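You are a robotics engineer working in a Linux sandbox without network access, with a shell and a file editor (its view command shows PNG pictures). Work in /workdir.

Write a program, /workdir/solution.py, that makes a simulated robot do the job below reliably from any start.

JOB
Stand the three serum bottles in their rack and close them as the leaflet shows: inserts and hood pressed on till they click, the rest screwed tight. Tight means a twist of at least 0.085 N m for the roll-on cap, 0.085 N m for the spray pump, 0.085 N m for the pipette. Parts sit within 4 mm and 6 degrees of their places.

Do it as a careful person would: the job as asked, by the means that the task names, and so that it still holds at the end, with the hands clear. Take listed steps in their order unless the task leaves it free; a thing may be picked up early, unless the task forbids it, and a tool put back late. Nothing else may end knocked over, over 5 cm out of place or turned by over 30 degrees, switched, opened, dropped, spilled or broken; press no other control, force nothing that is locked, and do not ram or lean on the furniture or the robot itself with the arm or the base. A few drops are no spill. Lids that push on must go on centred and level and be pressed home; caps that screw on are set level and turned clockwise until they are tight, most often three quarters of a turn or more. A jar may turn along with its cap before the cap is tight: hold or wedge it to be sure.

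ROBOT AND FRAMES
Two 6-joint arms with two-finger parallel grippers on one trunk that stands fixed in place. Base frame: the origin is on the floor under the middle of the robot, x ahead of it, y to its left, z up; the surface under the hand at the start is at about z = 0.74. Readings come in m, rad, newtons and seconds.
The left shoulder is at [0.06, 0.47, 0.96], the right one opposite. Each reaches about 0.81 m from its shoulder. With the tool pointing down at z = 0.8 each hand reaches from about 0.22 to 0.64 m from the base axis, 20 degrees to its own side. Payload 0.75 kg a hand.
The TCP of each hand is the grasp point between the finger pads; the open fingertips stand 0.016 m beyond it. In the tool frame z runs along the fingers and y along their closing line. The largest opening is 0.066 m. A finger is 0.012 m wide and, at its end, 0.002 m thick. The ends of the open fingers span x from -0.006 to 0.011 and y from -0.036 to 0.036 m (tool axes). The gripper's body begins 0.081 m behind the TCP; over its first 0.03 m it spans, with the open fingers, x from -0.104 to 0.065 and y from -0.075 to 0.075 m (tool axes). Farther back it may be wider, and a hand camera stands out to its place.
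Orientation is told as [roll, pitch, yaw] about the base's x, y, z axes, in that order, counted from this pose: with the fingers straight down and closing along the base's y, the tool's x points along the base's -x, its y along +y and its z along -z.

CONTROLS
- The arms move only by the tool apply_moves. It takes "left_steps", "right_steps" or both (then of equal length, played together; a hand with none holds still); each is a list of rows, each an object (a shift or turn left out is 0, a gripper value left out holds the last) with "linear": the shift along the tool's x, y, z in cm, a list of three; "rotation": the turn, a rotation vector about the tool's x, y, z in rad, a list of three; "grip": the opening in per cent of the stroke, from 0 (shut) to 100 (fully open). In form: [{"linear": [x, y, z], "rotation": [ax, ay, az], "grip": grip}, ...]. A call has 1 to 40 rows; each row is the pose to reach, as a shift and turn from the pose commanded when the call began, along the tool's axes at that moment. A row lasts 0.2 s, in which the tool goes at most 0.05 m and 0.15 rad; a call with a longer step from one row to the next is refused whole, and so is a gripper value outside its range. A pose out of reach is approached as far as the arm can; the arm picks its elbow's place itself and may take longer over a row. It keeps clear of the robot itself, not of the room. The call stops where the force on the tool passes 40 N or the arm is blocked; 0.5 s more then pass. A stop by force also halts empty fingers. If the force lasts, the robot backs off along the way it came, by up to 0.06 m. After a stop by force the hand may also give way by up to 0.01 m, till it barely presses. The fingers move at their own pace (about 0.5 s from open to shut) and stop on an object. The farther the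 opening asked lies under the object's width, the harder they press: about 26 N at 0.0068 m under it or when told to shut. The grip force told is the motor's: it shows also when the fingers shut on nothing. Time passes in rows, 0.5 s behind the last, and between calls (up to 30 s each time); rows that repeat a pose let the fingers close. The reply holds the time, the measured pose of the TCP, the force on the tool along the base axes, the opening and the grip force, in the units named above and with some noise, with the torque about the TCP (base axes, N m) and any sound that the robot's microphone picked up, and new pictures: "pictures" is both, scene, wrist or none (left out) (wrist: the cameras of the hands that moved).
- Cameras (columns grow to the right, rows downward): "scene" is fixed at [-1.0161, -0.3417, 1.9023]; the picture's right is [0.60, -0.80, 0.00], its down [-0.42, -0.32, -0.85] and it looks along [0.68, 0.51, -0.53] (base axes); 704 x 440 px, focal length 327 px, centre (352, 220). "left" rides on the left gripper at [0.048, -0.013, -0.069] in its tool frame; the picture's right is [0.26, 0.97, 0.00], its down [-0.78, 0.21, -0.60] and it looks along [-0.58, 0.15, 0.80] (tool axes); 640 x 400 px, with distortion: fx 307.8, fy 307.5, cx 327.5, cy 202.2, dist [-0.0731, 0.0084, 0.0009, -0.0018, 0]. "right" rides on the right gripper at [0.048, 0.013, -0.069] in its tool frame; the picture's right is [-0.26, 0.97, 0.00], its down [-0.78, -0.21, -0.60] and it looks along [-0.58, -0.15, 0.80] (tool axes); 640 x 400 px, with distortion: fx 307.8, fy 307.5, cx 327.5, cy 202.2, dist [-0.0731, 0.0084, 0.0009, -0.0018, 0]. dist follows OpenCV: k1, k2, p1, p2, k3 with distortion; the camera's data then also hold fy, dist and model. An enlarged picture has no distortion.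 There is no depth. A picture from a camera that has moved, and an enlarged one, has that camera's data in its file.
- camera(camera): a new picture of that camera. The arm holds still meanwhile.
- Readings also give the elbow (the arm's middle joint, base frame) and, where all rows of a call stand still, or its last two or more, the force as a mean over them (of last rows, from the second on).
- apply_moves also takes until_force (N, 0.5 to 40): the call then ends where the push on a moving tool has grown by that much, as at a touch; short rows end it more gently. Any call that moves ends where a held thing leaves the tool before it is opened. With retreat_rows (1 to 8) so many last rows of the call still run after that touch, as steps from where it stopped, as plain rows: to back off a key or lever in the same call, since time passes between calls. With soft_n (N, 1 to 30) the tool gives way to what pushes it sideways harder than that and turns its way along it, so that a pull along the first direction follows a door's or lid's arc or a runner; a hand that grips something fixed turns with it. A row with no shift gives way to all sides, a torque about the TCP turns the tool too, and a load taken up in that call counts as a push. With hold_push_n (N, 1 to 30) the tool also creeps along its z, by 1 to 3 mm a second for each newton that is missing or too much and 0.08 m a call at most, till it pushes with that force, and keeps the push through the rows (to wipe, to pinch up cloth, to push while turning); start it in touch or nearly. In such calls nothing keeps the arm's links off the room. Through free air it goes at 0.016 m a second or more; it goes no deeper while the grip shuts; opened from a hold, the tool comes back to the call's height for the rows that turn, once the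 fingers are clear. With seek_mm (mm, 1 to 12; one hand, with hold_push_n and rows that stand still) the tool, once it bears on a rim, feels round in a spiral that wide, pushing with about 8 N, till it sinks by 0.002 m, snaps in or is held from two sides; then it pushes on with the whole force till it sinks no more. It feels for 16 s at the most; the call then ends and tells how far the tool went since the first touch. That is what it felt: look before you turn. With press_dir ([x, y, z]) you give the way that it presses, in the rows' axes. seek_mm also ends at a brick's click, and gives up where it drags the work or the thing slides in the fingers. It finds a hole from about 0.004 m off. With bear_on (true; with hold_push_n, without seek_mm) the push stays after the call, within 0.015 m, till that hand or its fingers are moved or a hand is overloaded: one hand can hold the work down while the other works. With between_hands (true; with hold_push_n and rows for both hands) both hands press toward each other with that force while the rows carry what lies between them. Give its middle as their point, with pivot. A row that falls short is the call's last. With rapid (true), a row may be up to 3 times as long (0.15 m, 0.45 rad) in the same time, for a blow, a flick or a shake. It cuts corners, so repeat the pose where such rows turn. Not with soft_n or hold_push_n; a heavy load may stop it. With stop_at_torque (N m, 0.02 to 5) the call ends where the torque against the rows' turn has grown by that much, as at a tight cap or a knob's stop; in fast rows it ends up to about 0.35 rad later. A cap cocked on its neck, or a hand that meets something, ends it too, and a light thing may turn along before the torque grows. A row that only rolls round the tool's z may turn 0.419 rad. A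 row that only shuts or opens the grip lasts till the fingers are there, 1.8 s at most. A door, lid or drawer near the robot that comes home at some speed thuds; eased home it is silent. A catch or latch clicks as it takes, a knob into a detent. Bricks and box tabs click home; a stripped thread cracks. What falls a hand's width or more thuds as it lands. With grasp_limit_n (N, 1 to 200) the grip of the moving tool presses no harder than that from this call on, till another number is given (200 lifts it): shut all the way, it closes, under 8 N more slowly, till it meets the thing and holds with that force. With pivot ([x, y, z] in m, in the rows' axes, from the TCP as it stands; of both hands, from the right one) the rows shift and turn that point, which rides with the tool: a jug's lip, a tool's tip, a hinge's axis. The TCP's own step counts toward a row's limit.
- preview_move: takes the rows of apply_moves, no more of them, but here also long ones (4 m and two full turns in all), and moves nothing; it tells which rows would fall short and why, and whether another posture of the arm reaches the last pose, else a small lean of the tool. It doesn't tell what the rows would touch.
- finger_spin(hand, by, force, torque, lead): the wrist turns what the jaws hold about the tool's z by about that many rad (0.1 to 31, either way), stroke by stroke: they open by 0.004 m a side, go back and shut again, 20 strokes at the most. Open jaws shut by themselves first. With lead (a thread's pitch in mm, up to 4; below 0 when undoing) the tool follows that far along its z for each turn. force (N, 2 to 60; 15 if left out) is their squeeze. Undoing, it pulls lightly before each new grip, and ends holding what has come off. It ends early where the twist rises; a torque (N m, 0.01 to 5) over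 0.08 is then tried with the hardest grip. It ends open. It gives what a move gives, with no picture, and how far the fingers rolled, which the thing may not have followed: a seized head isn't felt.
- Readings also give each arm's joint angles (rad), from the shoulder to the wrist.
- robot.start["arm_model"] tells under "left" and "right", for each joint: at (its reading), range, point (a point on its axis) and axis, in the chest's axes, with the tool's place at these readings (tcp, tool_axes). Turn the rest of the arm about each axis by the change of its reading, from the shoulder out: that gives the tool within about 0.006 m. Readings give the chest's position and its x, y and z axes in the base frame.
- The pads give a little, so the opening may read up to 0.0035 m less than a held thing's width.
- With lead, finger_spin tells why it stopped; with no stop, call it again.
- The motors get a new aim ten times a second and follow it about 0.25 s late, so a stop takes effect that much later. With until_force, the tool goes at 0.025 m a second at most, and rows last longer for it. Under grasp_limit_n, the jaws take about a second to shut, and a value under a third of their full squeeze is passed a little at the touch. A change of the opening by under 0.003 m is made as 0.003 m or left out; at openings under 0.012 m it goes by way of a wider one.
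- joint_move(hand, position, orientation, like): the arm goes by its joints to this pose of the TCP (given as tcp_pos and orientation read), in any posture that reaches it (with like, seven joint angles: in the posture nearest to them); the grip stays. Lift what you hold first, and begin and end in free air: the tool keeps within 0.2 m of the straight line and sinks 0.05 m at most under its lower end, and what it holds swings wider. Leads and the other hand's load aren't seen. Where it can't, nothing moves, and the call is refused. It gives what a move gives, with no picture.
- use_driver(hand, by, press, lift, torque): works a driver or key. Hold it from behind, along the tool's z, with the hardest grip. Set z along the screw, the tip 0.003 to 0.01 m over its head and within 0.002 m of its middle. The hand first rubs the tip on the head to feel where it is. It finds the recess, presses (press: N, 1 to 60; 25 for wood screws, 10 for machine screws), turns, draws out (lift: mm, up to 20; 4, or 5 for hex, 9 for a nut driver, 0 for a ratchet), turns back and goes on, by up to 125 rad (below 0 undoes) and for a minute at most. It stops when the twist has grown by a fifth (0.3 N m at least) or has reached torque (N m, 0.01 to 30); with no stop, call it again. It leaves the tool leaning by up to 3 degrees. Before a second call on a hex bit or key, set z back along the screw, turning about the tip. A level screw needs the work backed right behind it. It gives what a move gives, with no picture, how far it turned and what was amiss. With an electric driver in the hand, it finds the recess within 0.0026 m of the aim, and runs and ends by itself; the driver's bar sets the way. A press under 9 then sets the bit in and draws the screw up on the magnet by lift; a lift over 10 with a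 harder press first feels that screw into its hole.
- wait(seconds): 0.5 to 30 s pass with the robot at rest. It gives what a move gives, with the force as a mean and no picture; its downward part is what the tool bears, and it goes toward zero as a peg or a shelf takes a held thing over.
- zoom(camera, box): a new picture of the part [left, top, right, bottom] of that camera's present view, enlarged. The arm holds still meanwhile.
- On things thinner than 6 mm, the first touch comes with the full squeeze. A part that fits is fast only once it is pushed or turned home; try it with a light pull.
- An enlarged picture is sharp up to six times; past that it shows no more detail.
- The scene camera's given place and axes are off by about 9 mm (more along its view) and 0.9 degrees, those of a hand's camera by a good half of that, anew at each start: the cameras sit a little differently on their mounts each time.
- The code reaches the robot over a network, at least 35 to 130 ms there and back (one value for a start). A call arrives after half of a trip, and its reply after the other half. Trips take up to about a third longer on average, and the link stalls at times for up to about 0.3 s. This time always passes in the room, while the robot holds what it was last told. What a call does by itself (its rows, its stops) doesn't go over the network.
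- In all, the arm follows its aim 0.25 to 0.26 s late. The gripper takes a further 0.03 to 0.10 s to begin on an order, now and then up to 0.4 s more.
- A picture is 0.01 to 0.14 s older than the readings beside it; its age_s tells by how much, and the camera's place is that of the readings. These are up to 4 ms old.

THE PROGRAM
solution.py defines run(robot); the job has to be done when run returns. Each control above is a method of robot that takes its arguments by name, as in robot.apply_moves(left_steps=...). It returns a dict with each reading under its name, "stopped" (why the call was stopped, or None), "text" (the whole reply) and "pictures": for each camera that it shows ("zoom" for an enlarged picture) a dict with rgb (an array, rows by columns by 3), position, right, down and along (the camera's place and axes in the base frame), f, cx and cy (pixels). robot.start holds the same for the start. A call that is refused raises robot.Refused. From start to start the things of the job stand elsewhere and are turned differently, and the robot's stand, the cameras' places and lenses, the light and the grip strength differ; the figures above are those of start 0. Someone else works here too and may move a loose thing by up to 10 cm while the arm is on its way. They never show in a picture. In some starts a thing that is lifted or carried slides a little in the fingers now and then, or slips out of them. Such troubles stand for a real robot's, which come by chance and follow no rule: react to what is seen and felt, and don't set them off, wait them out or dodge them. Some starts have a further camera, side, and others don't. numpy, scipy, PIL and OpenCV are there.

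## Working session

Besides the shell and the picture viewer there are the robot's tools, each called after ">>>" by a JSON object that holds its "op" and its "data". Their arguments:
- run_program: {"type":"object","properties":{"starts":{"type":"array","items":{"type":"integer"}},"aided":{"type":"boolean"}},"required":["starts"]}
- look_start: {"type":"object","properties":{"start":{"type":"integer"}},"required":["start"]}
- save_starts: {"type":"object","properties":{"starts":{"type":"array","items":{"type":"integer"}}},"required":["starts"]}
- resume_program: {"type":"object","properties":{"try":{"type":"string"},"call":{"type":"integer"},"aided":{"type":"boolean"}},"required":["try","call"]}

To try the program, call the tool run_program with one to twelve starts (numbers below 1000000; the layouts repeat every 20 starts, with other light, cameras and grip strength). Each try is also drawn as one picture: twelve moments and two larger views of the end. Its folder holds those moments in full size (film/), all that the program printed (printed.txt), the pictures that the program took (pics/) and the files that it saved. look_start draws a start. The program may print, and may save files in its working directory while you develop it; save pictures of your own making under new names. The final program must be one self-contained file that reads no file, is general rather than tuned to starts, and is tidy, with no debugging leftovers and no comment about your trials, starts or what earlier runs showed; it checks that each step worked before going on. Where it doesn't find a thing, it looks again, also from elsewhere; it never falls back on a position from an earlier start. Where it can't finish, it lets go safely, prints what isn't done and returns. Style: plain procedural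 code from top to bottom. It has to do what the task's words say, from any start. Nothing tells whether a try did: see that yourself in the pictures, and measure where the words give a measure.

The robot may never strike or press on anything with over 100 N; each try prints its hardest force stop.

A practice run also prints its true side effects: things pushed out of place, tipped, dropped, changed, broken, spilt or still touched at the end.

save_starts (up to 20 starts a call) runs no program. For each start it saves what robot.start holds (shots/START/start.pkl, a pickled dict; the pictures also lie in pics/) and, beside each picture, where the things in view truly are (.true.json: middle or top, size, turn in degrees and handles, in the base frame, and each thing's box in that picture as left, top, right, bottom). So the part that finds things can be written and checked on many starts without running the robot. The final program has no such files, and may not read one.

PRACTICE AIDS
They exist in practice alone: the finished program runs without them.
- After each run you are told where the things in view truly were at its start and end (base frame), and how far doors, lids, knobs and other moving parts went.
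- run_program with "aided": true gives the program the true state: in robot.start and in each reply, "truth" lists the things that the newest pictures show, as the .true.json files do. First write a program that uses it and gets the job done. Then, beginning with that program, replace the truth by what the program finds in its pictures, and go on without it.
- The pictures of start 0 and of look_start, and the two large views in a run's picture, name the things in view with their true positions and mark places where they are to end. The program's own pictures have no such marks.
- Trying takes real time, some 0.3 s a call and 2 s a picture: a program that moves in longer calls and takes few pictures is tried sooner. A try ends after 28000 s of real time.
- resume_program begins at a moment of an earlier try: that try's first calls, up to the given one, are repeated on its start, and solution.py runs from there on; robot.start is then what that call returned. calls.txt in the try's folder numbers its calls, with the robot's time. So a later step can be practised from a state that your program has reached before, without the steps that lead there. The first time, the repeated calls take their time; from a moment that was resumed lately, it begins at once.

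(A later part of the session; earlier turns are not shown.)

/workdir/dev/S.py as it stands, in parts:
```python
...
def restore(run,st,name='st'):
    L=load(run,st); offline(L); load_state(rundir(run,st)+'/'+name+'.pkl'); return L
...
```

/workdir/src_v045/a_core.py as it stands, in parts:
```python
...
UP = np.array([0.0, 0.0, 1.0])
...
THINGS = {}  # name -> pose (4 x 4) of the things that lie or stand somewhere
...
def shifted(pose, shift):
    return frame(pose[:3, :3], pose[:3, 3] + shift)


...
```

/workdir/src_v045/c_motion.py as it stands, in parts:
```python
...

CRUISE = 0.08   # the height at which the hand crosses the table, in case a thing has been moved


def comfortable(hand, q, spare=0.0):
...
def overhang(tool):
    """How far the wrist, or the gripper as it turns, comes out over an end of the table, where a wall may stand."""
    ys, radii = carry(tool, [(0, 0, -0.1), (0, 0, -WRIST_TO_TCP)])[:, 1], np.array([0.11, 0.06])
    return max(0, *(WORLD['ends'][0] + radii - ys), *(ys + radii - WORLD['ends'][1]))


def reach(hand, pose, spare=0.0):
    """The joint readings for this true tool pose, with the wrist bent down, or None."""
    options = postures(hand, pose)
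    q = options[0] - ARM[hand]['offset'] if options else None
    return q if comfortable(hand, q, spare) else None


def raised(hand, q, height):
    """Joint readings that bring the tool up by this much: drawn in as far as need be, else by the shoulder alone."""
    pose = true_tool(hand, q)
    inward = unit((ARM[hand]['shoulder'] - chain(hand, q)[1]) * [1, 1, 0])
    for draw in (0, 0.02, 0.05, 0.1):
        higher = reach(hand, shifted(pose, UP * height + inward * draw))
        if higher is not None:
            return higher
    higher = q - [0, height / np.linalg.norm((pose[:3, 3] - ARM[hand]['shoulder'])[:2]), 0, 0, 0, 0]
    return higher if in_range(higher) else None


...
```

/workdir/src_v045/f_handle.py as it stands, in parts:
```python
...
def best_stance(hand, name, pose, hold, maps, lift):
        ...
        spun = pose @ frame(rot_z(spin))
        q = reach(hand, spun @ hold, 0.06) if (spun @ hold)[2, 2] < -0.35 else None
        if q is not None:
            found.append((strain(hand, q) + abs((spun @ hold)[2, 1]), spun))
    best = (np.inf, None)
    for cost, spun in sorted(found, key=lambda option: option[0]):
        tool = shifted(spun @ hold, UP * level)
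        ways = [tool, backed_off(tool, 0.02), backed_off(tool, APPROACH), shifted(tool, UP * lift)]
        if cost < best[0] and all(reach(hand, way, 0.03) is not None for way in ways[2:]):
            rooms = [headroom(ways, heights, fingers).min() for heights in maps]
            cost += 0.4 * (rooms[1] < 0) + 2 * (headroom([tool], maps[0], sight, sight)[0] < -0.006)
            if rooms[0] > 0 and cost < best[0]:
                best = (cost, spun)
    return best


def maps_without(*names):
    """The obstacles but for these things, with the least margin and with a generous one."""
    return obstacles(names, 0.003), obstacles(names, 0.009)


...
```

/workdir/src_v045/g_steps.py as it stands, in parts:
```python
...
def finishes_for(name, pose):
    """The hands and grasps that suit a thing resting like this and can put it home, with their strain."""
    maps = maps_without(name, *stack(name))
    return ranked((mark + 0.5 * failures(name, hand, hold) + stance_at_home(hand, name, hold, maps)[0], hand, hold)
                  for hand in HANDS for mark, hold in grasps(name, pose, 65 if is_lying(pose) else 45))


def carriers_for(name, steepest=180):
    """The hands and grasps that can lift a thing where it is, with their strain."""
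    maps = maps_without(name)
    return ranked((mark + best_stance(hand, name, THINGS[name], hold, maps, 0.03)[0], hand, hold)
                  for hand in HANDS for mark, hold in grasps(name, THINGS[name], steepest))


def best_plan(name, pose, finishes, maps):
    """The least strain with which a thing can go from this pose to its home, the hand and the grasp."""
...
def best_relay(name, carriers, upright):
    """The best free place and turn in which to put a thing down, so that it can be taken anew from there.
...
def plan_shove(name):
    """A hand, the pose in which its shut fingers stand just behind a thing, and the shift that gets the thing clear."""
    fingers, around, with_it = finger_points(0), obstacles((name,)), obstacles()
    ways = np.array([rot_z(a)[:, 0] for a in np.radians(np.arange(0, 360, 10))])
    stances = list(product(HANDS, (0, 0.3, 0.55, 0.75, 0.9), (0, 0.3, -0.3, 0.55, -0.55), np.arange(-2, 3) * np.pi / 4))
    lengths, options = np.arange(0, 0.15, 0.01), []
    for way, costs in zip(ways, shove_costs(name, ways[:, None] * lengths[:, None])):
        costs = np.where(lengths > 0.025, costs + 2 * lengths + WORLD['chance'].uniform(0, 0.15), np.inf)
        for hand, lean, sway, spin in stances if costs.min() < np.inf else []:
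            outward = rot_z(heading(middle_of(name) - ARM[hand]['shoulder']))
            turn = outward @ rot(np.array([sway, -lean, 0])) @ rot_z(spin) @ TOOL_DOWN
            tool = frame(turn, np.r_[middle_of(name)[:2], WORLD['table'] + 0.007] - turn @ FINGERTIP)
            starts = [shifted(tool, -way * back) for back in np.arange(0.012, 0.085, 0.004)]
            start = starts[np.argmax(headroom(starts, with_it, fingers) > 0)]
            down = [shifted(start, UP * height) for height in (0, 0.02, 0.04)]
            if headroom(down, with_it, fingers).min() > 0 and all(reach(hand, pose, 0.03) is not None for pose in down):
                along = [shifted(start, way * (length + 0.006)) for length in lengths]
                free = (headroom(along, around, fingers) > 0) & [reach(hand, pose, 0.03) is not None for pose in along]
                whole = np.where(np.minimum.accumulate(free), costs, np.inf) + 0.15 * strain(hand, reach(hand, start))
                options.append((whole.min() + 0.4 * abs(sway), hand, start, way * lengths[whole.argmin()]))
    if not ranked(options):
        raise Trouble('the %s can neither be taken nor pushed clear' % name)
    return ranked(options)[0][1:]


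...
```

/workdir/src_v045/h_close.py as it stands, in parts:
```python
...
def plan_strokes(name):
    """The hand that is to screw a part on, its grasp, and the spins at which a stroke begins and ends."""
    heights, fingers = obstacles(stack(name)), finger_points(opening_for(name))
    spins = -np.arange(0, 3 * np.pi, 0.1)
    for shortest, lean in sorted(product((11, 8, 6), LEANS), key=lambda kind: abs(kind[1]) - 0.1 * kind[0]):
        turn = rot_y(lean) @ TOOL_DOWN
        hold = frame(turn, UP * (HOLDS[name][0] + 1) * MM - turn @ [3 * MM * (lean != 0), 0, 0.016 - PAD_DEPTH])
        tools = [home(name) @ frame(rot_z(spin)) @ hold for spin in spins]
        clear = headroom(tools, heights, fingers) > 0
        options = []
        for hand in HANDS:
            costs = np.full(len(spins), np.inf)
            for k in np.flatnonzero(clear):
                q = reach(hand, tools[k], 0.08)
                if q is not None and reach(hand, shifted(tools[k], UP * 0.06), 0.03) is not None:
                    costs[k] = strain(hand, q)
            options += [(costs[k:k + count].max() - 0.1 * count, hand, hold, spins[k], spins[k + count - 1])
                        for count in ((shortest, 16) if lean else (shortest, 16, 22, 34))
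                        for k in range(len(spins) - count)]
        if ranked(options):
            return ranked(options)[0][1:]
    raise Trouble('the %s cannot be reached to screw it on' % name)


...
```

```bash
cd /workdir; cat dev/ed.py | head -30; python3 - <<'E'
import re
def sub(f,a,b):
    s=open(f).read(); assert s.count(a)==1,(f,a,s.count(a)); open(f,'w').write(s.replace(a,b))
sub('src/c_motion.py',"CRUISE = 0.08   # the height at which the hand crosses the table, in case a thing has been moved\n",
"CRUISE = 0.08   # the height at which the hand crosses the table, in case a thing has been moved\nMOST_OVERHANG = 0.025\n")
sub('src/f_handle.py',"        if cost < best[0] and all(reach(hand, way, 0.03) is not None for way in ways[2:]):\n",
"        if cost < best[0] and all(can_work_at(hand, way) for way in ways[2:]):\n")
sub('src/c_motion.py','''def raised(hand, q, height):''','''def can_work_at(hand, pose):
    """Whether the tool can take this pose with some reach to spare, and without nearing a wall."""
    return reach(hand, pose, 0.03) is not None and overhang(pose) < MOST_OVERHANG


def raised(hand, q, height):''')
sub('src/g_steps.py',"all(reach(hand, pose, 0.03) is not None for pose in down):","all(can_work_at(hand, pose) for pose in down):")
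sub('src/g_steps.py',"[reach(hand, pose, 0.03) is not None for pose in along]","[can_work_at(hand, pose) for pose in along]")
sub('src/h_close.py',"if q is not None and reach(hand, shifted(tools[k], UP * 0.06), 0.03) is not None:","if q is not None and can_work_at(hand, shifted(tools[k], UP * 0.06)):")
E
grep -n "0.03) is not None" src/*.py
cd dev; cat > v4.py <<'E'
from S import *
restore(45,157,'st_rose_361')
import time
print(THINGS['rose'][:3,3],THINGS['rose'][:3,2])
t=time.time()
c=carriers_for('rose',65); print(len(c),[(round(a,2),h) for a,h,_ in c[:5]])
r=best_relay('rose',c[:8],True); print(r[0],r[1])
c=carriers_for('rose'); print(len(c),[(round(a,2),h) for a,h,_ in c[:5]])
print(best_plan('rose',THINGS['rose'],finishes_for('rose',THINGS['rose']),maps_without('rose'))[0])
try:
    h,start,shift=plan_shove('rose'); print(h,start[:3,3],start[:3,2],shift,overhang(start))
except Trouble as e: print(e)
print(time.time()-t)
E
python3 v4.py
```

```text
import sys
def sub(f,a,b,n=1):
    p='/workdir/src/'+f; s=open(p).read()
    assert s.count(a)>=1, (f,a[:60])
    assert n==0 or s.count(a)==n, (f,a[:60],s.count(a))
    open(p,'w').write(s.replace(a,b))
def func(f,name,new):
    import re
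    p='/workdir/src/'+f; s=open(p).read()
    m=re.search(r'^def %s\(.*?(?=^\S|\Z)'%name, s, re.S|re.M) if False else None
    i=s.index('\ndef %s('%name)+1; rest=s[i:]; m=re.search(r'\n\n\n(?=\S)',rest); j=i+(m.start()+1 if m else len(rest))
    open(p,'w').write(s[:i]+new.strip('\n')+'\n'+s[j:])
src/c_motion.py:158:    return reach(hand, pose, 0.03) is not None and overhang(pose) < MOST_OVERHANG
[ 0.32 -0.49  0.76] [ 0.44 -0.9  -0.  ]
0 []
inf None
46 [(np.float64(0.78), 'right'), (np.float64(0.85), 'right'), (np.float64(0.93), 'right'), (np.float64(0.96), 'right'), (np.float64(0.98), 'right')]
inf
right [ 0.37 -0.49  0.76] [ 0.  0. -1.] [-0.02 -0.02  0.  ] 0
11.252996921539307
```

```bash
cd /workdir; python3 clean.py; cp -r src src_v046; cp solution.py clean_v046.py; wc -l solution.py; awk 'length>120' solution.py | wc -l; grep -n "note(\|truth\|debug\|pickle\|open(" solution.py; python3 -c "import ast;ast.parse(open('solution.py').read());import solution;print('ok')"; diff clean_v043.py solution.py | grep -c '^[<>]'
```

```text
2303 lines; over 120: []
unused in rack_edges {'eye'}
unused in carve {'empty'}
unused in colour_votes {'count'}
unused in stroke {'turned'}
undefined set()
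2302 solution.py
0
ok
123
```

>>> {"op": "run_program", "data": {"starts": [168,169,170,171,172,173,174,175,176,177,178,179]}}

```text
start 168: the program ran to its end; ended at 2377 s after 1350 calls; force stops 0; side effects: none; picture: runs/046_start168/film.png
truly, at the start (base frame, m): bottle rack middle [0.479, -0.215, 0.757], turned 39.0 degrees; lemon serum bottle middle [0.324, -0.143, 0.776], turned 97.0 degrees; rose serum bottle middle [0.524, 0.051, 0.776], turned 164.0 degrees; turmeric serum bottle middle [0.555, -0.067, 0.776], turned 2.0 degrees; roller ball middle [0.348, -0.354, 0.749], turned 16.0 degrees; roll-on cap middle [0.42, 0.064, 0.753], turned 132.0 degrees; spray pump middle [0.296, -0.228, 0.753], turned 61.0 degrees; pump hood middle [0.507, -0.047, 0.753], turned -94.0 degrees; pipette middle [0.424, -0.062, 0.753], turned -141.0 degrees; stirring spoon middle [0.331, 0.54, 0.761], turned -90.0 degrees; spoon rest middle [0.33, 0.545, 0.747], turned -90.0 degrees; paste bowl middle [0.445, 0.69, 0.764], turned -90.0 degrees; mask board middle [0.475, 0.45, 0.76], turned -90.0 degrees; round brush middle [0.575, 0.663, 0.81], turned -90.0 degrees; tool block middle [0.575, 0.695, 0.76], turned -90.0 degrees; cut lemon middle [0.325, 0.35, 0.757], turned -90.0 degrees
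truly, at the end (base frame, m): bottle rack middle [0.479, -0.215, 0.757], turned 39.0 degrees; lemon serum bottle middle [0.432, -0.252, 0.788], turned 36.0 degrees; rose serum bottle middle [0.479, -0.215, 0.788], turned 127.0 degrees; turmeric serum bottle middle [0.526, -0.178, 0.788], turned 36.0 degrees; roll-on cap middle [0.432, -0.252, 0.827], turned 58.0 degrees; spray pump middle [0.479, -0.215, 0.807], turned 112.0 degrees; pump hood middle [0.479, -0.215, 0.841], turned -101.0 degrees; neck wiper middle [0.526, -0.178, 0.822], turned -41.0 degrees; pipette middle [0.526, -0.178, 0.811], turned 127.0 degrees; stirring spoon middle [0.331, 0.54, 0.761], turned -90.0 degrees; cut lemon middle [0.325, 0.35, 0.757], turned -90.0 degrees; pipette block middle [0.46, -0.34, 0.766], turned -90.0 degrees; spoon rest middle [0.33, 0.545, 0.747], turned -90.0 degrees; mask board middle [0.475, 0.45, 0.76], turned -90.0 degrees; juice beaker middle [0.35, 0.245, 0.765], turned -90.0 degrees; strainer middle [0.45, 0.245, 0.75], turned -90.0 degrees
The cap is no longer where it was.
The cap is tight, at about 0.33 N m.
The pump is tight, at about 0.29 N m.
The pipette is tight, at about 0.34 N m.
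All three bottles stand closed in the rack.

start 169: the program ran to its end; ended at 2522 s after 1346 calls; force stops 0; side effects: none; picture: runs/046_start169/film.png
truly, at the start (base frame, m): bottle rack middle [0.494, -0.145, 0.757], turned 75.0 degrees; lemon serum bottle middle [0.372, -0.001, 0.776], turned -40.0 degrees; rose serum bottle middle [0.321, 0.101, 0.776], turned -102.0 degrees; turmeric serum bottle middle [0.329, -0.079, 0.776], turned 9.0 degrees; roller ball middle [0.344, -0.285, 0.749], turned 149.0 degrees; roll-on cap middle [0.599, -0.011, 0.753], turned -50.0 degrees; spray pump middle [0.61, -0.331, 0.753], turned 88.0 degrees; pump hood middle [0.307, -0.194, 0.753], turned -120.0 degrees; neck wiper middle [0.309, 0.02, 0.746], turned -2.0 degrees; pipette middle [0.38, -0.165, 0.753], turned -101.0 degrees; honey pot middle [0.35, 0.165, 0.766], turned -90.0 degrees; pipette block middle [0.46, -0.34, 0.766], turned -90.0 degrees; flour pot middle [0.44, 0.165, 0.763], turned -90.0 degrees; juice beaker middle [0.35, 0.245, 0.765], turned -90.0 degrees; cork stopper middle [0.525, 0.165, 0.75], turned -90.0 degrees; strainer middle [0.45, 0.245, 0.75], turned -90.0 degrees
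truly, at the end (base frame, m): bottle rack middle [0.494, -0.145, 0.757], turned 74.0 degrees; lemon serum bottle middle [0.478, -0.203, 0.788], turned -17.0 degrees; rose serum bottle middle [0.494, -0.145, 0.788], turned -107.0 degrees; turmeric serum bottle middle [0.51, -0.087, 0.788], turned -18.0 degrees; roll-on cap middle [0.478, -0.203, 0.827], turned -39.0 degrees; spray pump middle [0.494, -0.145, 0.807], turned 156.0 degrees; pump hood middle [0.494, -0.145, 0.841], turned -120.0 degrees; pipette middle [0.51, -0.087, 0.811], turned 147.0 degrees; cut lemon middle [0.325, 0.35, 0.757], turned -90.0 degrees; spoon rest middle [0.33, 0.545, 0.747], turned -90.0 degrees; pipette block middle [0.46, -0.34, 0.766], turned -90.0 degrees; mask board middle [0.475, 0.45, 0.76], turned -90.0 degrees; juice beaker middle [0.35, 0.245, 0.765], turned -90.0 degrees; strainer middle [0.45, 0.245, 0.75], turned -90.0 degrees; honey pot middle [0.35, 0.165, 0.766], turned -90.0 degrees; paste bowl middle [0.445, 0.69, 0.764], turned -90.0 degrees
The cap is tight, at about 0.31 N m.
The pump is tight, at about 0.35 N m.
The pipette is tight, at about 0.30 N m.
All three bottles stand closed in the rack.

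start 170: the program ran to its end; ended at 2225 s after 1185 calls; force stops 0; side effects: none; picture: runs/046_start170/film.png
truly, at the start (base frame, m): bottle rack middle [0.46, -0.244, 0.757], turned -106.0 degrees; lemon serum bottle middle [0.479, -0.077, 0.776], turned -152.0 degrees; rose serum bottle middle [0.447, -0.014, 0.776], turned 94.0 degrees; turmeric serum bottle middle [0.578, -0.121, 0.776], turned 16.0 degrees; roller ball middle [0.455, 0.042, 0.749], turned -1.0 degrees; roll-on cap middle [0.593, -0.186, 0.753], turned 122.0 degrees; spray pump middle [0.325, -0.293, 0.753], turned 133.0 degrees; pump hood middle [0.289, -0.177, 0.753], turned -58.0 degrees; neck wiper middle [0.385, -0.096, 0.746], turned 149.0 degrees; pipette middle [0.315, -0.393, 0.753], turned 13.0 degrees; honey pot middle [0.35, 0.115, 0.766], turned -90.0 degrees; flour pot middle [0.44, 0.115, 0.763], turned -90.0 degrees; juice beaker middle [0.35, 0.195, 0.765], turned -90.0 degrees; cork stopper middle [0.525, 0.115, 0.75], turned -90.0 degrees; pipette block middle [0.46, -0.39, 0.766], turned -90.0 degrees; strainer middle [0.45, 0.195, 0.75], turned -90.0 degrees
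truly, at the end (base frame, m): bottle rack middle [0.46, -0.244, 0.757], turned -106.0 degrees; lemon serum bottle middle [0.477, -0.187, 0.788], turned -109.0 degrees; rose serum bottle middle [0.46, -0.244, 0.788], turned 72.0 degrees; turmeric serum bottle middle [0.443, -0.302, 0.788], turned 71.0 degrees; roller ball middle [0.477, -0.187, 0.828], turned 116.0 degrees; roll-on cap middle [0.477, -0.187, 0.827], turned -59.0 degrees; spray pump middle [0.46, -0.244, 0.807], turned 154.0 degrees; pump hood middle [0.46, -0.244, 0.841], turned -90.0 degrees; pipette middle [0.443, -0.302, 0.811], turned -43.0 degrees; stirring spoon middle [0.331, 0.49, 0.761], turned -90.0 degrees; spoon rest middle [0.33, 0.495, 0.747], turned -90.0 degrees; pipette block middle [0.46, -0.39, 0.766], turned -90.0 degrees; cut lemon middle [0.325, 0.3, 0.757], turned -90.0 degrees; mask board middle [0.475, 0.4, 0.76], turned -90.0 degrees; paste bowl middle [0.445, 0.64, 0.764], turned -90.0 degrees; juice beaker middle [0.35, 0.195, 0.765], turned -90.0 degrees
The wiper is no longer where it was.
The cap is tight, at about 0.28 N m.
The pump is tight, at about 0.34 N m.
The pipette is tight, at about 0.29 N m.
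All three bottles stand closed in the rack.

start 171: the program ran to its end; ended at 1892 s after 1091 calls; force stops 0; side effects: none; picture: runs/046_start171/film.png
truly, at the start (base frame, m): bottle rack middle [0.487, -0.223, 0.757], turned -90.0 degrees; lemon serum bottle middle [0.311, -0.248, 0.776], turned -148.0 degrees; rose serum bottle middle [0.466, -0.03, 0.776], turned 88.0 degrees; turmeric serum bottle middle [0.322, -0.124, 0.776], turned 174.0 degrees; roller ball middle [0.399, -0.026, 0.749], turned -15.0 degrees; roll-on cap middle [0.574, -0.383, 0.753], turned -55.0 degrees; spray pump middle [0.584, -0.139, 0.753], turned 53.0 degrees; pump hood middle [0.352, -0.372, 0.753], turned -31.0 degrees; neck wiper middle [0.37, -0.243, 0.746], turned -146.0 degrees; pipette middle [0.591, -0.275, 0.753], turned -94.0 degrees; honey pot middle [0.35, 0.065, 0.766], turned -90.0 degrees; flour pot middle [0.44, 0.065, 0.763], turned -90.0 degrees; juice beaker middle [0.35, 0.145, 0.765], turned -90.0 degrees; strainer middle [0.45, 0.145, 0.75], turned -90.0 degrees; cork stopper middle [0.525, 0.065, 0.75], turned -90.0 degrees; pipette block middle [0.46, -0.44, 0.766], turned -90.0 degrees
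truly, at the end (base frame, m): bottle rack middle [0.487, -0.223, 0.757], turned -90.0 degrees; lemon serum bottle middle [0.487, -0.163, 0.788], turned -93.0 degrees; rose serum bottle middle [0.487, -0.223, 0.788], turned -2.0 degrees; turmeric serum bottle middle [0.487, -0.283, 0.788], turned 177.0 degrees; roller ball middle [0.487, -0.163, 0.828], turned 135.0 degrees; roll-on cap middle [0.487, -0.163, 0.827], turned 117.0 degrees; spray pump middle [0.487, -0.223, 0.807], turned -71.0 degrees; pump hood middle [0.487, -0.223, 0.841], turned -16.0 degrees; neck wiper middle [0.487, -0.283, 0.822], turned -163.0 degrees; pipette middle [0.487, -0.283, 0.811], turned -48.0 degrees; stirring spoon middle [0.331, 0.44, 0.761], turned -90.0 degrees; spoon rest middle [0.33, 0.445, 0.747], turned -90.0 degrees; pipette block middle [0.46, -0.44, 0.766], turned -90.0 degrees; mask board middle [0.475, 0.35, 0.76], turned -90.0 degrees; paste bowl middle [0.445, 0.59, 0.764], turned -90.0 degrees; cut lemon middle [0.325, 0.25, 0.757], turned -90.0 degrees
The cap is tight, at about 0.28 N m.
The pump is tight, at about 0.30 N m.
The pipette is tight, at about 0.34 N m.
All three bottles stand closed in the rack.

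start 172: the program ran to its end; ended at 2480 s after 1487 calls; force stops 0; side effects: none; picture: runs/046_start172/film.png
truly, at the start (base frame, m): bottle rack middle [0.566, -0.173, 0.757], turned 82.0 degrees; lemon serum bottle middle [0.422, 0.101, 0.776], turned 71.0 degrees; rose serum bottle middle [0.464, -0.031, 0.776], turned 75.0 degrees; turmeric serum bottle middle [0.324, -0.013, 0.776], turned -37.0 degrees; roller ball middle [0.301, -0.174, 0.749], turned -108.0 degrees; roll-on cap middle [0.545, 0.001, 0.753], turned -139.0 degrees; spray pump middle [0.407, -0.13, 0.753], turned 27.0 degrees; pump hood middle [0.474, 0.056, 0.753], turned 152.0 degrees; neck wiper middle [0.343, -0.244, 0.746], turned 61.0 degrees; pipette middle [0.403, -0.04, 0.753], turned -65.0 degrees; pipette block middle [0.46, -0.34, 0.766], turned -90.0 degrees; honey pot middle [0.35, 0.165, 0.766], turned -90.0 degrees; flour pot middle [0.44, 0.165, 0.763], turned -90.0 degrees; juice beaker middle [0.35, 0.245, 0.765], turned -90.0 degrees; strainer middle [0.45, 0.245, 0.75], turned -90.0 degrees; cork stopper middle [0.525, 0.165, 0.75], turned -90.0 degrees
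truly, at the end (base frame, m): bottle rack middle [0.566, -0.173, 0.757], turned 82.0 degrees; lemon serum bottle middle [0.557, -0.232, 0.788], turned 80.0 degrees; rose serum bottle middle [0.566, -0.173, 0.788], turned -9.0 degrees; turmeric serum bottle middle [0.574, -0.113, 0.788], turned -101.0 degrees; roll-on cap middle [0.557, -0.232, 0.827], turned -85.0 degrees; spray pump middle [0.566, -0.173, 0.807], turned 147.0 degrees; pump hood middle [0.566, -0.173, 0.841], turned 145.0 degrees; pipette middle [0.574, -0.113, 0.811], turned 151.0 degrees; stirring spoon middle [0.331, 0.54, 0.761], turned -90.0 degrees; cut lemon middle [0.325, 0.35, 0.757], turned -90.0 degrees; pipette block middle [0.46, -0.34, 0.766], turned -90.0 degrees; spoon rest middle [0.33, 0.545, 0.747], turned -90.0 degrees; mask board middle [0.475, 0.45, 0.76], turned -90.0 degrees; juice beaker middle [0.35, 0.245, 0.765], turned -90.0 degrees; strainer middle [0.45, 0.245, 0.75], turned -90.0 degrees; honey pot middle [0.35, 0.165, 0.766], turned -90.0 degrees
The cap is tight, at about 0.32 N m.
The pump is tight, at about 0.34 N m.
The pipette is tight, at about 0.36 N m.
All three bottles stand closed in the rack.

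start 173: the program ran to its end; ended at 2237 s after 1193 calls; force stops 0; side effects: none; picture: runs/046_start173/film.png
truly, at the start (base frame, m): bottle rack middle [0.47, -0.17, 0.757], turned -90.0 degrees; rose serum bottle middle [0.55, -0.019, 0.776], turned -32.0 degrees; turmeric serum bottle middle [0.367, -0.184, 0.776], turned -89.0 degrees; roller ball middle [0.337, 0.02, 0.749], turned 174.0 degrees; roll-on cap middle [0.553, -0.157, 0.753], turned -8.0 degrees; spray pump middle [0.377, -0.277, 0.753], turned 2.0 degrees; pump hood middle [0.565, -0.309, 0.753], turned 110.0 degrees; pipette block middle [0.46, -0.34, 0.766], turned -90.0 degrees; honey pot middle [0.35, 0.165, 0.766], turned -90.0 degrees; flour pot middle [0.44, 0.165, 0.763], turned -90.0 degrees; juice beaker middle [0.35, 0.245, 0.765], turned -90.0 degrees; cork stopper middle [0.525, 0.165, 0.75], turned -90.0 degrees; strainer middle [0.45, 0.245, 0.75], turned -90.0 degrees; reamer cone middle [0.55, 0.245, 0.764], turned -90.0 degrees; cut lemon middle [0.325, 0.35, 0.757], turned -90.0 degrees; serum leaflet middle [0.73, -0.088, 0.873], turned -101.0 degrees
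truly, at the end (base frame, m): bottle rack middle [0.469, -0.17, 0.757], turned -90.0 degrees; lemon serum bottle middle [0.469, -0.11, 0.788], turned -92.0 degrees; rose serum bottle middle [0.469, -0.17, 0.788], turned -91.0 degrees; turmeric serum bottle middle [0.469, -0.23, 0.788], turned -3.0 degrees; roller ball middle [0.469, -0.11, 0.828], turned 100.0 degrees; roll-on cap middle [0.469, -0.11, 0.827], turned 34.0 degrees; spray pump middle [0.469, -0.17, 0.807], turned -69.0 degrees; pump hood middle [0.469, -0.17, 0.841], turned -68.0 degrees; pipette middle [0.469, -0.23, 0.811], turned -48.0 degrees; pipette block middle [0.46, -0.34, 0.766], turned -90.0 degrees; mask board middle [0.475, 0.45, 0.76], turned -90.0 degrees; juice beaker middle [0.35, 0.245, 0.765], turned -90.0 degrees; strainer middle [0.45, 0.245, 0.75], turned -90.0 degrees; honey pot middle [0.35, 0.165, 0.766], turned -90.0 degrees; paste bowl middle [0.445, 0.69, 0.764], turned -90.0 degrees; reamer cone middle [0.55, 0.245, 0.764], turned -90.0 degrees
The cap has slipped out of the fingers.
The cap is tight, at about 0.34 N m.
The pump is tight, at about 0.34 N m.
The pipette is tight, at about 0.37 N m.
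All three bottles stand closed in the rack.

start 174: the program ran to its end; ended at 2721 s after 1487 calls; force stops 0; side effects: none; picture: runs/046_start174/film.png
truly, at the start (base frame, m): bottle rack middle [0.623, -0.153, 0.757], turned 116.0 degrees; lemon serum bottle middle [0.647, -0.017, 0.776], turned -96.0 degrees; rose serum bottle middle [0.46, 0.086, 0.776], turned -35.0 degrees; turmeric serum bottle middle [0.616, 0.082, 0.776], turned -51.0 degrees; roller ball middle [0.415, 0.029, 0.749], turned -115.0 degrees; roll-on cap middle [0.486, 0.029, 0.753], turned 163.0 degrees; spray pump middle [0.461, -0.252, 0.753], turned 153.0 degrees; pump hood middle [0.647, -0.392, 0.753], turned 20.0 degrees; neck wiper middle [0.474, -0.106, 0.746], turned 4.0 degrees; pipette middle [0.405, -0.035, 0.753], turned 2.0 degrees; honey pot middle [0.45, 0.165, 0.766], turned -90.0 degrees; pipette block middle [0.56, -0.34, 0.766], turned -90.0 degrees; juice beaker middle [0.45, 0.245, 0.765], turned -90.0 degrees; flour pot middle [0.54, 0.165, 0.763], turned -90.0 degrees; strainer middle [0.55, 0.245, 0.75], turned -90.0 degrees; cork stopper middle [0.625, 0.165, 0.75], turned -90.0 degrees
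truly, at the end (base frame, m): bottle rack middle [0.621, -0.154, 0.757], turned 116.0 degrees; lemon serum bottle middle [0.647, -0.208, 0.788], turned -157.0 degrees; rose serum bottle middle [0.621, -0.154, 0.788], turned -65.0 degrees; turmeric serum bottle middle [0.596, -0.1, 0.788], turned -67.0 degrees; roller ball middle [0.647, -0.208, 0.828], turned -130.0 degrees; roll-on cap middle [0.647, -0.208, 0.827], turned -57.0 degrees; spray pump middle [0.621, -0.154, 0.807], turned -169.0 degrees; pump hood middle [0.621, -0.154, 0.841], turned -24.0 degrees; neck wiper middle [0.596, -0.1, 0.822], turned -4.0 degrees; pipette middle [0.596, -0.1, 0.811], turned -178.0 degrees; cut lemon middle [0.425, 0.35, 0.757], turned -90.0 degrees; spoon rest middle [0.43, 0.545, 0.747], turned -90.0 degrees; juice beaker middle [0.45, 0.245, 0.765], turned -90.0 degrees; pipette block middle [0.56, -0.34, 0.766], turned -90.0 degrees; mask board middle [0.575, 0.45, 0.76], turned -90.0 degrees; honey pot middle [0.45, 0.165, 0.766], turned -90.0 degrees
The cap is tight, at about 0.31 N m.
The pump is tight, at about 0.33 N m.
The pipette is tight, at about 0.37 N m.
All three bottles stand closed in the rack.

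start 175: the program ran to its end; ended at 2409 s after 1267 calls; force stops 0; side effects: none; picture: runs/046_start175/film.png
truly, at the start (base frame, m): bottle rack middle [0.483, -0.123, 0.757], turned -85.0 degrees; lemon serum bottle middle [0.402, 0.033, 0.776], turned 77.0 degrees; rose serum bottle middle [0.35, -0.248, 0.776], turned 102.0 degrees; turmeric serum bottle middle [0.518, 0.048, 0.776], turned 39.0 degrees; roller ball middle [0.297, 0.001, 0.749], turned -121.0 degrees; roll-on cap middle [0.53, -0.275, 0.753], turned -117.0 degrees; spray pump middle [0.368, -0.13, 0.753], turned 58.0 degrees; pump hood middle [0.324, -0.327, 0.753], turned 76.0 degrees; neck wiper middle [0.307, -0.173, 0.746], turned 42.0 degrees; pipette middle [0.326, -0.385, 0.753], turned 8.0 degrees; honey pot middle [0.35, 0.165, 0.766], turned -90.0 degrees; flour pot middle [0.44, 0.165, 0.763], turned -90.0 degrees; pipette block middle [0.46, -0.34, 0.766], turned -90.0 degrees; cork stopper middle [0.525, 0.165, 0.75], turned -90.0 degrees; juice beaker middle [0.35, 0.245, 0.765], turned -90.0 degrees; strainer middle [0.45, 0.245, 0.75], turned -90.0 degrees
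truly, at the end (base frame, m): bottle rack middle [0.483, -0.123, 0.757], turned -85.0 degrees; lemon serum bottle middle [0.478, -0.063, 0.788], turned 92.0 degrees; rose serum bottle middle [0.483, -0.122, 0.788], turned 93.0 degrees; turmeric serum bottle middle [0.488, -0.182, 0.788], turned 92.0 degrees; roller ball middle [0.478, -0.063, 0.828], turned -129.0 degrees; roll-on cap middle [0.478, -0.063, 0.827], turned -62.0 degrees; spray pump middle [0.483, -0.122, 0.807], turned -170.0 degrees; pump hood middle [0.483, -0.122, 0.841], turned 80.0 degrees; neck wiper middle [0.488, -0.182, 0.822], turned 30.0 degrees; pipette middle [0.488, -0.182, 0.811], turned -32.0 degrees; stirring spoon middle [0.331, 0.54, 0.761], turned -90.0 degrees; cut lemon middle [0.325, 0.35, 0.757], turned -90.0 degrees; pipette block middle [0.46, -0.34, 0.766], turned -90.0 degrees; spoon rest middle [0.33, 0.545, 0.747], turned -90.0 degrees; mask board middle [0.475, 0.45, 0.76], turned -90.0 degrees; juice beaker middle [0.35, 0.245, 0.765], turned -90.0 degrees
The cap is tight, at about 0.30 N m.
The pump is tight, at about 0.33 N m.
The pipette is tight, at about 0.34 N m.
All three bottles stand closed in the rack.

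start 176: the program ran to its end; ended at 2287 s after 1240 calls; force stops 0; side effects: none; picture: runs/046_start176/film.png
truly, at the start (base frame, m): bottle rack middle [0.471, -0.193, 0.757], turned -92.0 degrees; lemon serum bottle middle [0.321, -0.041, 0.776], turned -89.0 degrees; rose serum bottle middle [0.46, 0.046, 0.776], turned 27.0 degrees; turmeric serum bottle middle [0.564, -0.036, 0.776], turned -17.0 degrees; roller ball middle [0.591, -0.21, 0.749], turned -44.0 degrees; roll-on cap middle [0.395, -0.113, 0.753], turned -26.0 degrees; spray pump middle [0.32, -0.242, 0.753], turned -41.0 degrees; pump hood middle [0.599, -0.148, 0.753], turned -92.0 degrees; neck wiper middle [0.41, -0.035, 0.746], turned 128.0 degrees; pipette middle [0.449, -0.45, 0.753], turned 122.0 degrees; honey pot middle [0.35, 0.165, 0.766], turned -90.0 degrees; flour pot middle [0.44, 0.165, 0.763], turned -90.0 degrees; juice beaker middle [0.35, 0.245, 0.765], turned -90.0 degrees; pipette block middle [0.46, -0.34, 0.766], turned -90.0 degrees; cork stopper middle [0.525, 0.165, 0.75], turned -90.0 degrees; strainer middle [0.45, 0.245, 0.75], turned -90.0 degrees
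truly, at the end (base frame, m): bottle rack middle [0.471, -0.193, 0.757], turned -92.0 degrees; lemon serum bottle middle [0.473, -0.133, 0.788], turned -94.0 degrees; rose serum bottle middle [0.471, -0.193, 0.788], turned -4.0 degrees; turmeric serum bottle middle [0.469, -0.253, 0.788], turned 85.0 degrees; roll-on cap middle [0.473, -0.133, 0.827], turned -36.0 degrees; spray pump middle [0.471, -0.193, 0.807], turned 152.0 degrees; pump hood middle [0.471, -0.193, 0.841], turned -77.0 degrees; pipette middle [0.469, -0.253, 0.811], turned -11.0 degrees; stirring spoon middle [0.331, 0.54, 0.761], turned -90.0 degrees; cut lemon middle [0.325, 0.35, 0.757], turned -90.0 degrees; spoon rest middle [0.33, 0.545, 0.747], turned -90.0 degrees; pipette block middle [0.46, -0.34, 0.766], turned -90.0 degrees; mask board middle [0.475, 0.45, 0.76], turned -90.0 degrees; juice beaker middle [0.35, 0.245, 0.765], turned -90.0 degrees; strainer middle [0.45, 0.245, 0.75], turned -90.0 degrees; honey pot middle [0.35, 0.165, 0.766], turned -90.0 degrees
The turmeric has slipped out of the fingers.
The wiper is no longer where it was.
The cap is tight, at about 0.33 N m.
The pump is tight, at about 0.33 N m.
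The pipette is tight, at about 0.33 N m.
All three bottles stand closed in the rack.

start 177: the program ran to its end; ended at 2632 s after 1366 calls; force stops 0; side effects: none; picture: runs/046_start177/film.png
truly, at the start (base frame, m): bottle rack middle [0.498, -0.195, 0.757], turned -180.0 degrees; lemon serum bottle middle [0.536, -0.1, 0.776], turned 70.0 degrees; rose serum bottle middle [0.434, -0.078, 0.776], turned 113.0 degrees; turmeric serum bottle middle [0.315, -0.174, 0.776], turned -17.0 degrees; roll-on cap middle [0.427, -0.45, 0.753], turned 115.0 degrees; spray pump middle [0.34, -0.239, 0.753], turned 169.0 degrees; pump hood middle [0.439, 0.013, 0.753], turned -54.0 degrees; neck wiper middle [0.291, 0.05, 0.746], turned -169.0 degrees; pipette middle [0.516, -0.015, 0.753], turned 93.0 degrees; honey pot middle [0.35, 0.165, 0.766], turned -90.0 degrees; flour pot middle [0.44, 0.165, 0.763], turned -90.0 degrees; pipette block middle [0.46, -0.34, 0.766], turned -90.0 degrees; juice beaker middle [0.35, 0.245, 0.765], turned -90.0 degrees; cork stopper middle [0.525, 0.165, 0.75], turned -90.0 degrees; strainer middle [0.45, 0.245, 0.75], turned -90.0 degrees; reamer cone middle [0.55, 0.245, 0.764], turned -90.0 degrees
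truly, at the end (base frame, m): bottle rack middle [0.499, -0.195, 0.757], turned 180.0 degrees; rose serum bottle middle [0.499, -0.195, 0.788], turned 178.0 degrees; turmeric serum bottle middle [0.438, -0.195, 0.788], turned -93.0 degrees; pump hood middle [0.499, -0.195, 0.841], turned -69.0 degrees; pipette middle [0.438, -0.195, 0.811], turned 93.0 degrees; pipette block middle [0.46, -0.34, 0.766], turned -90.0 degrees; mask board middle [0.475, 0.45, 0.76], turned -90.0 degrees; juice beaker middle [0.35, 0.245, 0.765], turned -90.0 degrees; strainer middle [0.45, 0.245, 0.75], turned -90.0 degrees; reamer cone middle [0.55, 0.245, 0.764], turned -90.0 degrees; flour pot middle [0.44, 0.165, 0.763], turned -90.0 degrees; paste bowl middle [0.445, 0.69, 0.764], turned -90.0 degrees
The rose has slipped out of the fingers.
The cap is tight, at about 0.34 N m.
The pump is tight, at about 0.34 N m.
The pipette is tight, at about 0.36 N m.
All three bottles stand closed in the rack.

start 178: the program ran to its end; ended at 2625 s after 1378 calls; force stops 0; side effects: none; picture: runs/046_start178/film.png
truly, at the start (base frame, m): bottle rack middle [0.468, 0.055, 0.757], turned 178.0 degrees; lemon serum bottle middle [0.308, -0.312, 0.776], turned -6.0 degrees; rose serum bottle middle [0.382, -0.136, 0.776], turned 46.0 degrees; turmeric serum bottle middle [0.36, -0.031, 0.776], turned 40.0 degrees; roller ball middle [0.25, 0.016, 0.749], turned -49.0 degrees; roll-on cap middle [0.466, -0.166, 0.753], turned 160.0 degrees; spray pump middle [0.302, -0.202, 0.753], turned 137.0 degrees; pump hood middle [0.452, -0.103, 0.753], turned -47.0 degrees; neck wiper middle [0.395, -0.263, 0.746], turned -124.0 degrees; pipette middle [0.516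, -0.244, 0.753], turned 29.0 degrees; pipette block middle [0.41, -0.34, 0.766], turned -90.0 degrees; honey pot middle [0.3, 0.165, 0.766], turned -90.0 degrees; flour pot middle [0.39, 0.165, 0.763], turned -90.0 degrees; juice beaker middle [0.3, 0.245, 0.765], turned -90.0 degrees; strainer middle [0.4, 0.245, 0.75], turned -90.0 degrees; cork stopper middle [0.475, 0.165, 0.75], turned -90.0 degrees
truly, at the end (base frame, m): bottle rack middle [0.468, 0.056, 0.757], turned 178.0 degrees; lemon serum bottle middle [0.528, 0.053, 0.788], turned 85.0 degrees; rose serum bottle middle [0.468, 0.056, 0.788], turned 87.0 degrees; turmeric serum bottle middle [0.408, 0.058, 0.788], turned 85.0 degrees; roll-on cap middle [0.528, 0.053, 0.827], turned -148.0 degrees; spray pump middle [0.468, 0.056, 0.807], turned -101.0 degrees; pump hood middle [0.468, 0.056, 0.841], turned 23.0 degrees; pipette middle [0.408, 0.058, 0.811], turned -147.0 degrees; pipette block middle [0.41, -0.34, 0.766], turned -90.0 degrees; stirring spoon middle [0.281, 0.54, 0.761], turned -90.0 degrees; mask board middle [0.425, 0.45, 0.76], turned -90.0 degrees; spoon rest middle [0.28, 0.545, 0.747], turned -90.0 degrees; juice beaker middle [0.3, 0.245, 0.765], turned -90.0 degrees; strainer middle [0.4, 0.245, 0.75], turned -90.0 degrees; reamer cone middle [0.5, 0.245, 0.764], turned -90.0 degrees; honey pot middle [0.3, 0.165, 0.766], turned -90.0 degrees
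The cap is tight, at about 0.26 N m.
The pump is tight, at about 0.34 N m.
The pipette is tight, at about 0.34 N m.
All three bottles stand closed in the rack.

start 179: the program ran to its end; ended at 1874 s after 1020 calls; force stops 0; side effects: none; picture: runs/046_start179/film.png
truly, at the start (base frame, m): bottle rack middle [0.47, -0.22, 0.757], turned -90.0 degrees; lemon serum bottle middle [0.434, -0.064, 0.776], turned 53.0 degrees; rose serum bottle middle [0.513, -0.006, 0.776], turned 110.0 degrees; turmeric serum bottle middle [0.379, -0.157, 0.776], turned -64.0 degrees; roller ball middle [0.429, 0.024, 0.749], turned 134.0 degrees; roll-on cap middle [0.545, -0.323, 0.753], turned 114.0 degrees; pump hood middle [0.577, -0.204, 0.753], turned -36.0 degrees; neck wiper middle [0.325, -0.062, 0.746], turned -54.0 degrees; pipette middle [0.366, -0.504, 0.753], turned -57.0 degrees; honey pot middle [0.35, 0.115, 0.766], turned -90.0 degrees; pipette block middle [0.46, -0.39, 0.766], turned -90.0 degrees; flour pot middle [0.44, 0.115, 0.763], turned -90.0 degrees; juice beaker middle [0.35, 0.195, 0.765], turned -90.0 degrees; cork stopper middle [0.525, 0.115, 0.75], turned -90.0 degrees; strainer middle [0.45, 0.195, 0.75], turned -90.0 degrees; reamer cone middle [0.55, 0.195, 0.764], turned -90.0 degrees
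truly, at the end (base frame, m): bottle rack middle [0.47, -0.22, 0.757], turned -90.0 degrees; lemon serum bottle middle [0.47, -0.16, 0.788], turned 87.0 degrees; rose serum bottle middle [0.47, -0.219, 0.788], turned 89.0 degrees; turmeric serum bottle middle [0.47, -0.28, 0.788], turned -3.0 degrees; roller ball middle [0.47, -0.16, 0.828], turned 111.0 degrees; roll-on cap middle [0.47, -0.16, 0.827], turned -31.0 degrees; spray pump middle [0.47, -0.219, 0.807], turned 164.0 degrees; pump hood middle [0.47, -0.219, 0.841], turned -17.0 degrees; pipette middle [0.47, -0.28, 0.811], turned -47.0 degrees; pipette block middle [0.46, -0.39, 0.766], turned -90.0 degrees; mask board middle [0.475, 0.4, 0.76], turned -90.0 degrees; paste bowl middle [0.445, 0.64, 0.764], turned -90.0 degrees; juice beaker middle [0.35, 0.195, 0.765], turned -90.0 degrees; round brush middle [0.575, 0.613, 0.81], turned -90.0 degrees; strainer middle [0.45, 0.195, 0.75], turned -90.0 degrees
The cap is tight, at about 0.34 N m.
The pump is tight, at about 0.37 N m.
The pipette is tight, at about 0.39 N m.
All three bottles stand closed in the rack.
```

```bash
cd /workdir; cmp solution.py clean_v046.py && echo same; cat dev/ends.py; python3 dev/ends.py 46
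```

```text
same
import sys,glob,cv2,json,os,numpy as np
run=int(sys.argv[1]); T=[]
for d in sorted(glob.glob('/workdir/runs/%03d_start*'%run)):
    P=sorted([p for p in glob.glob(d+'/pics/*.png') if 'zoom' not in p and 'scene' not in p and 'side' not in p],key=lambda p:int(os.path.basename(p).split('_')[0]))
    p=P[-int(sys.argv[2]) if len(sys.argv)>2 else -1]
    im=cv2.imread(p); im=cv2.resize(im[0:400,60:580],(416,320))
    cv2.putText(im,d[-3:]+' '+os.path.basename(p),(4,16),0,0.5,(0,255,255),1); T.append(im)
while len(T)%4: T.append(np.zeros_like(T[0]))
cv2.imwrite('/tmp/a.png',np.vstack([np.hstack(T[i:i+4]) for i in range(0,len(T),4)]))
```

View /tmp/a.png

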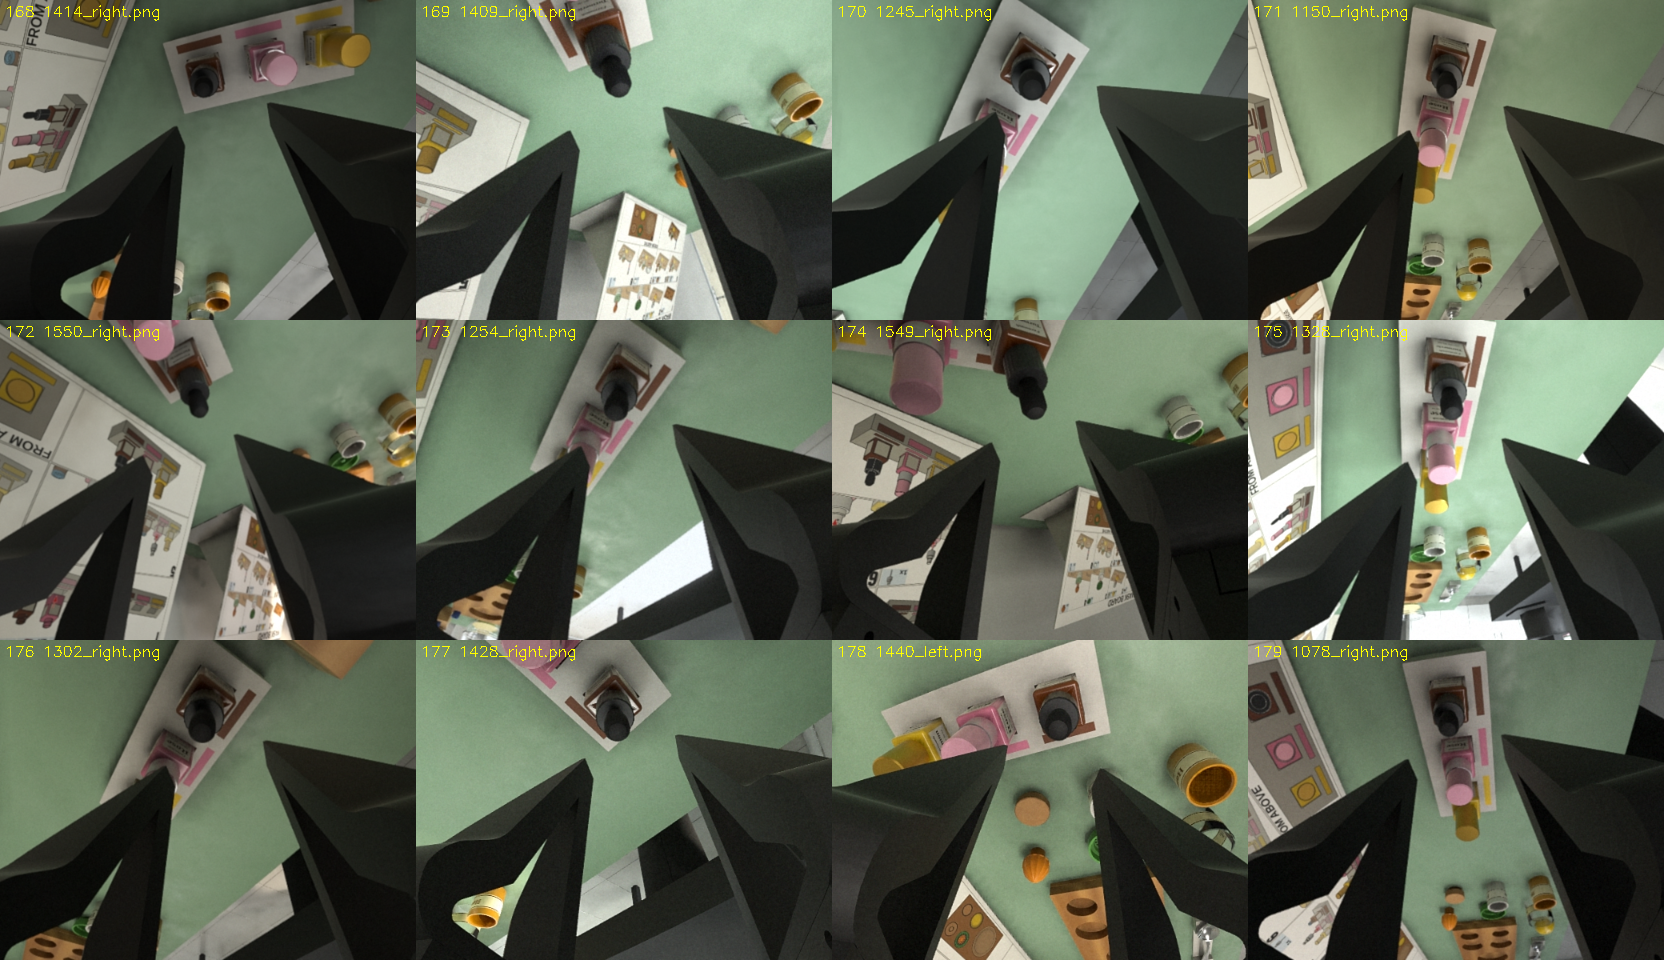

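```bash
cd /workdir; ls runs/046_start177/pics | wc -l; ls runs/046_start177/pics | sort -n | tail -14; ls runs/046_start177/film; head -5 runs/046_start177/calls.txt; grep -ci "snap\|click" runs/046_start1*/calls.txt
python3 - <<'E'
import glob,cv2,os,numpy as np
d='runs/046_start177'
P=sorted([p for p in glob.glob(d+'/pics/*.png') if 'scene' not in p and 'side' not in p],key=lambda p:int(os.path.basename(p).split('_')[0]))
T=[]
for p in P[-24:]:
    im=cv2.resize(cv2.imread(p),(280,175)); cv2.putText(im,os.path.basename(p),(4,14),0,0.45,(0,255,255),1); T.append(im)
cv2.imwrite('/tmp/a.png',np.vstack([np.hstack(T[i:i+6]) for i in range(0,24,6)]))
E
```

```text
812
1237_zoom.json
1237_zoom.png
1239_right.json
1239_right.png
1240_zoom.json
1240_zoom.png
1425_right.json
1425_right.png
1426_zoom.json
1426_zoom.png
1428_right.json
1428_right.png
1429_zoom.json
1429_zoom.png
00_0s.png
01_68s.png
02_139s.png
03_235s.png
04_397s.png
05_624s.png
06_955s.png
07_1182s.png
08_1456s.png
09_1797s.png
10_2214s.png
11_2632s.png
1 0.8 s joint_move
2 1.6 s joint_move
3 3.1 s apply_moves
4 8.5 s apply_moves
5 11.8 s apply_moves
runs/046_start168/calls.txt:0
runs/046_start169/calls.txt:0
runs/046_start170/calls.txt:0
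runs/046_start171/calls.txt:0
runs/046_start172/calls.txt:0
runs/046_start173/calls.txt:0
runs/046_start174/calls.txt:0
runs/046_start175/calls.txt:0
runs/046_start176/calls.txt:0
runs/046_start177/calls.txt:0
runs/046_start178/calls.txt:0
runs/046_start179/calls.txt:0
```

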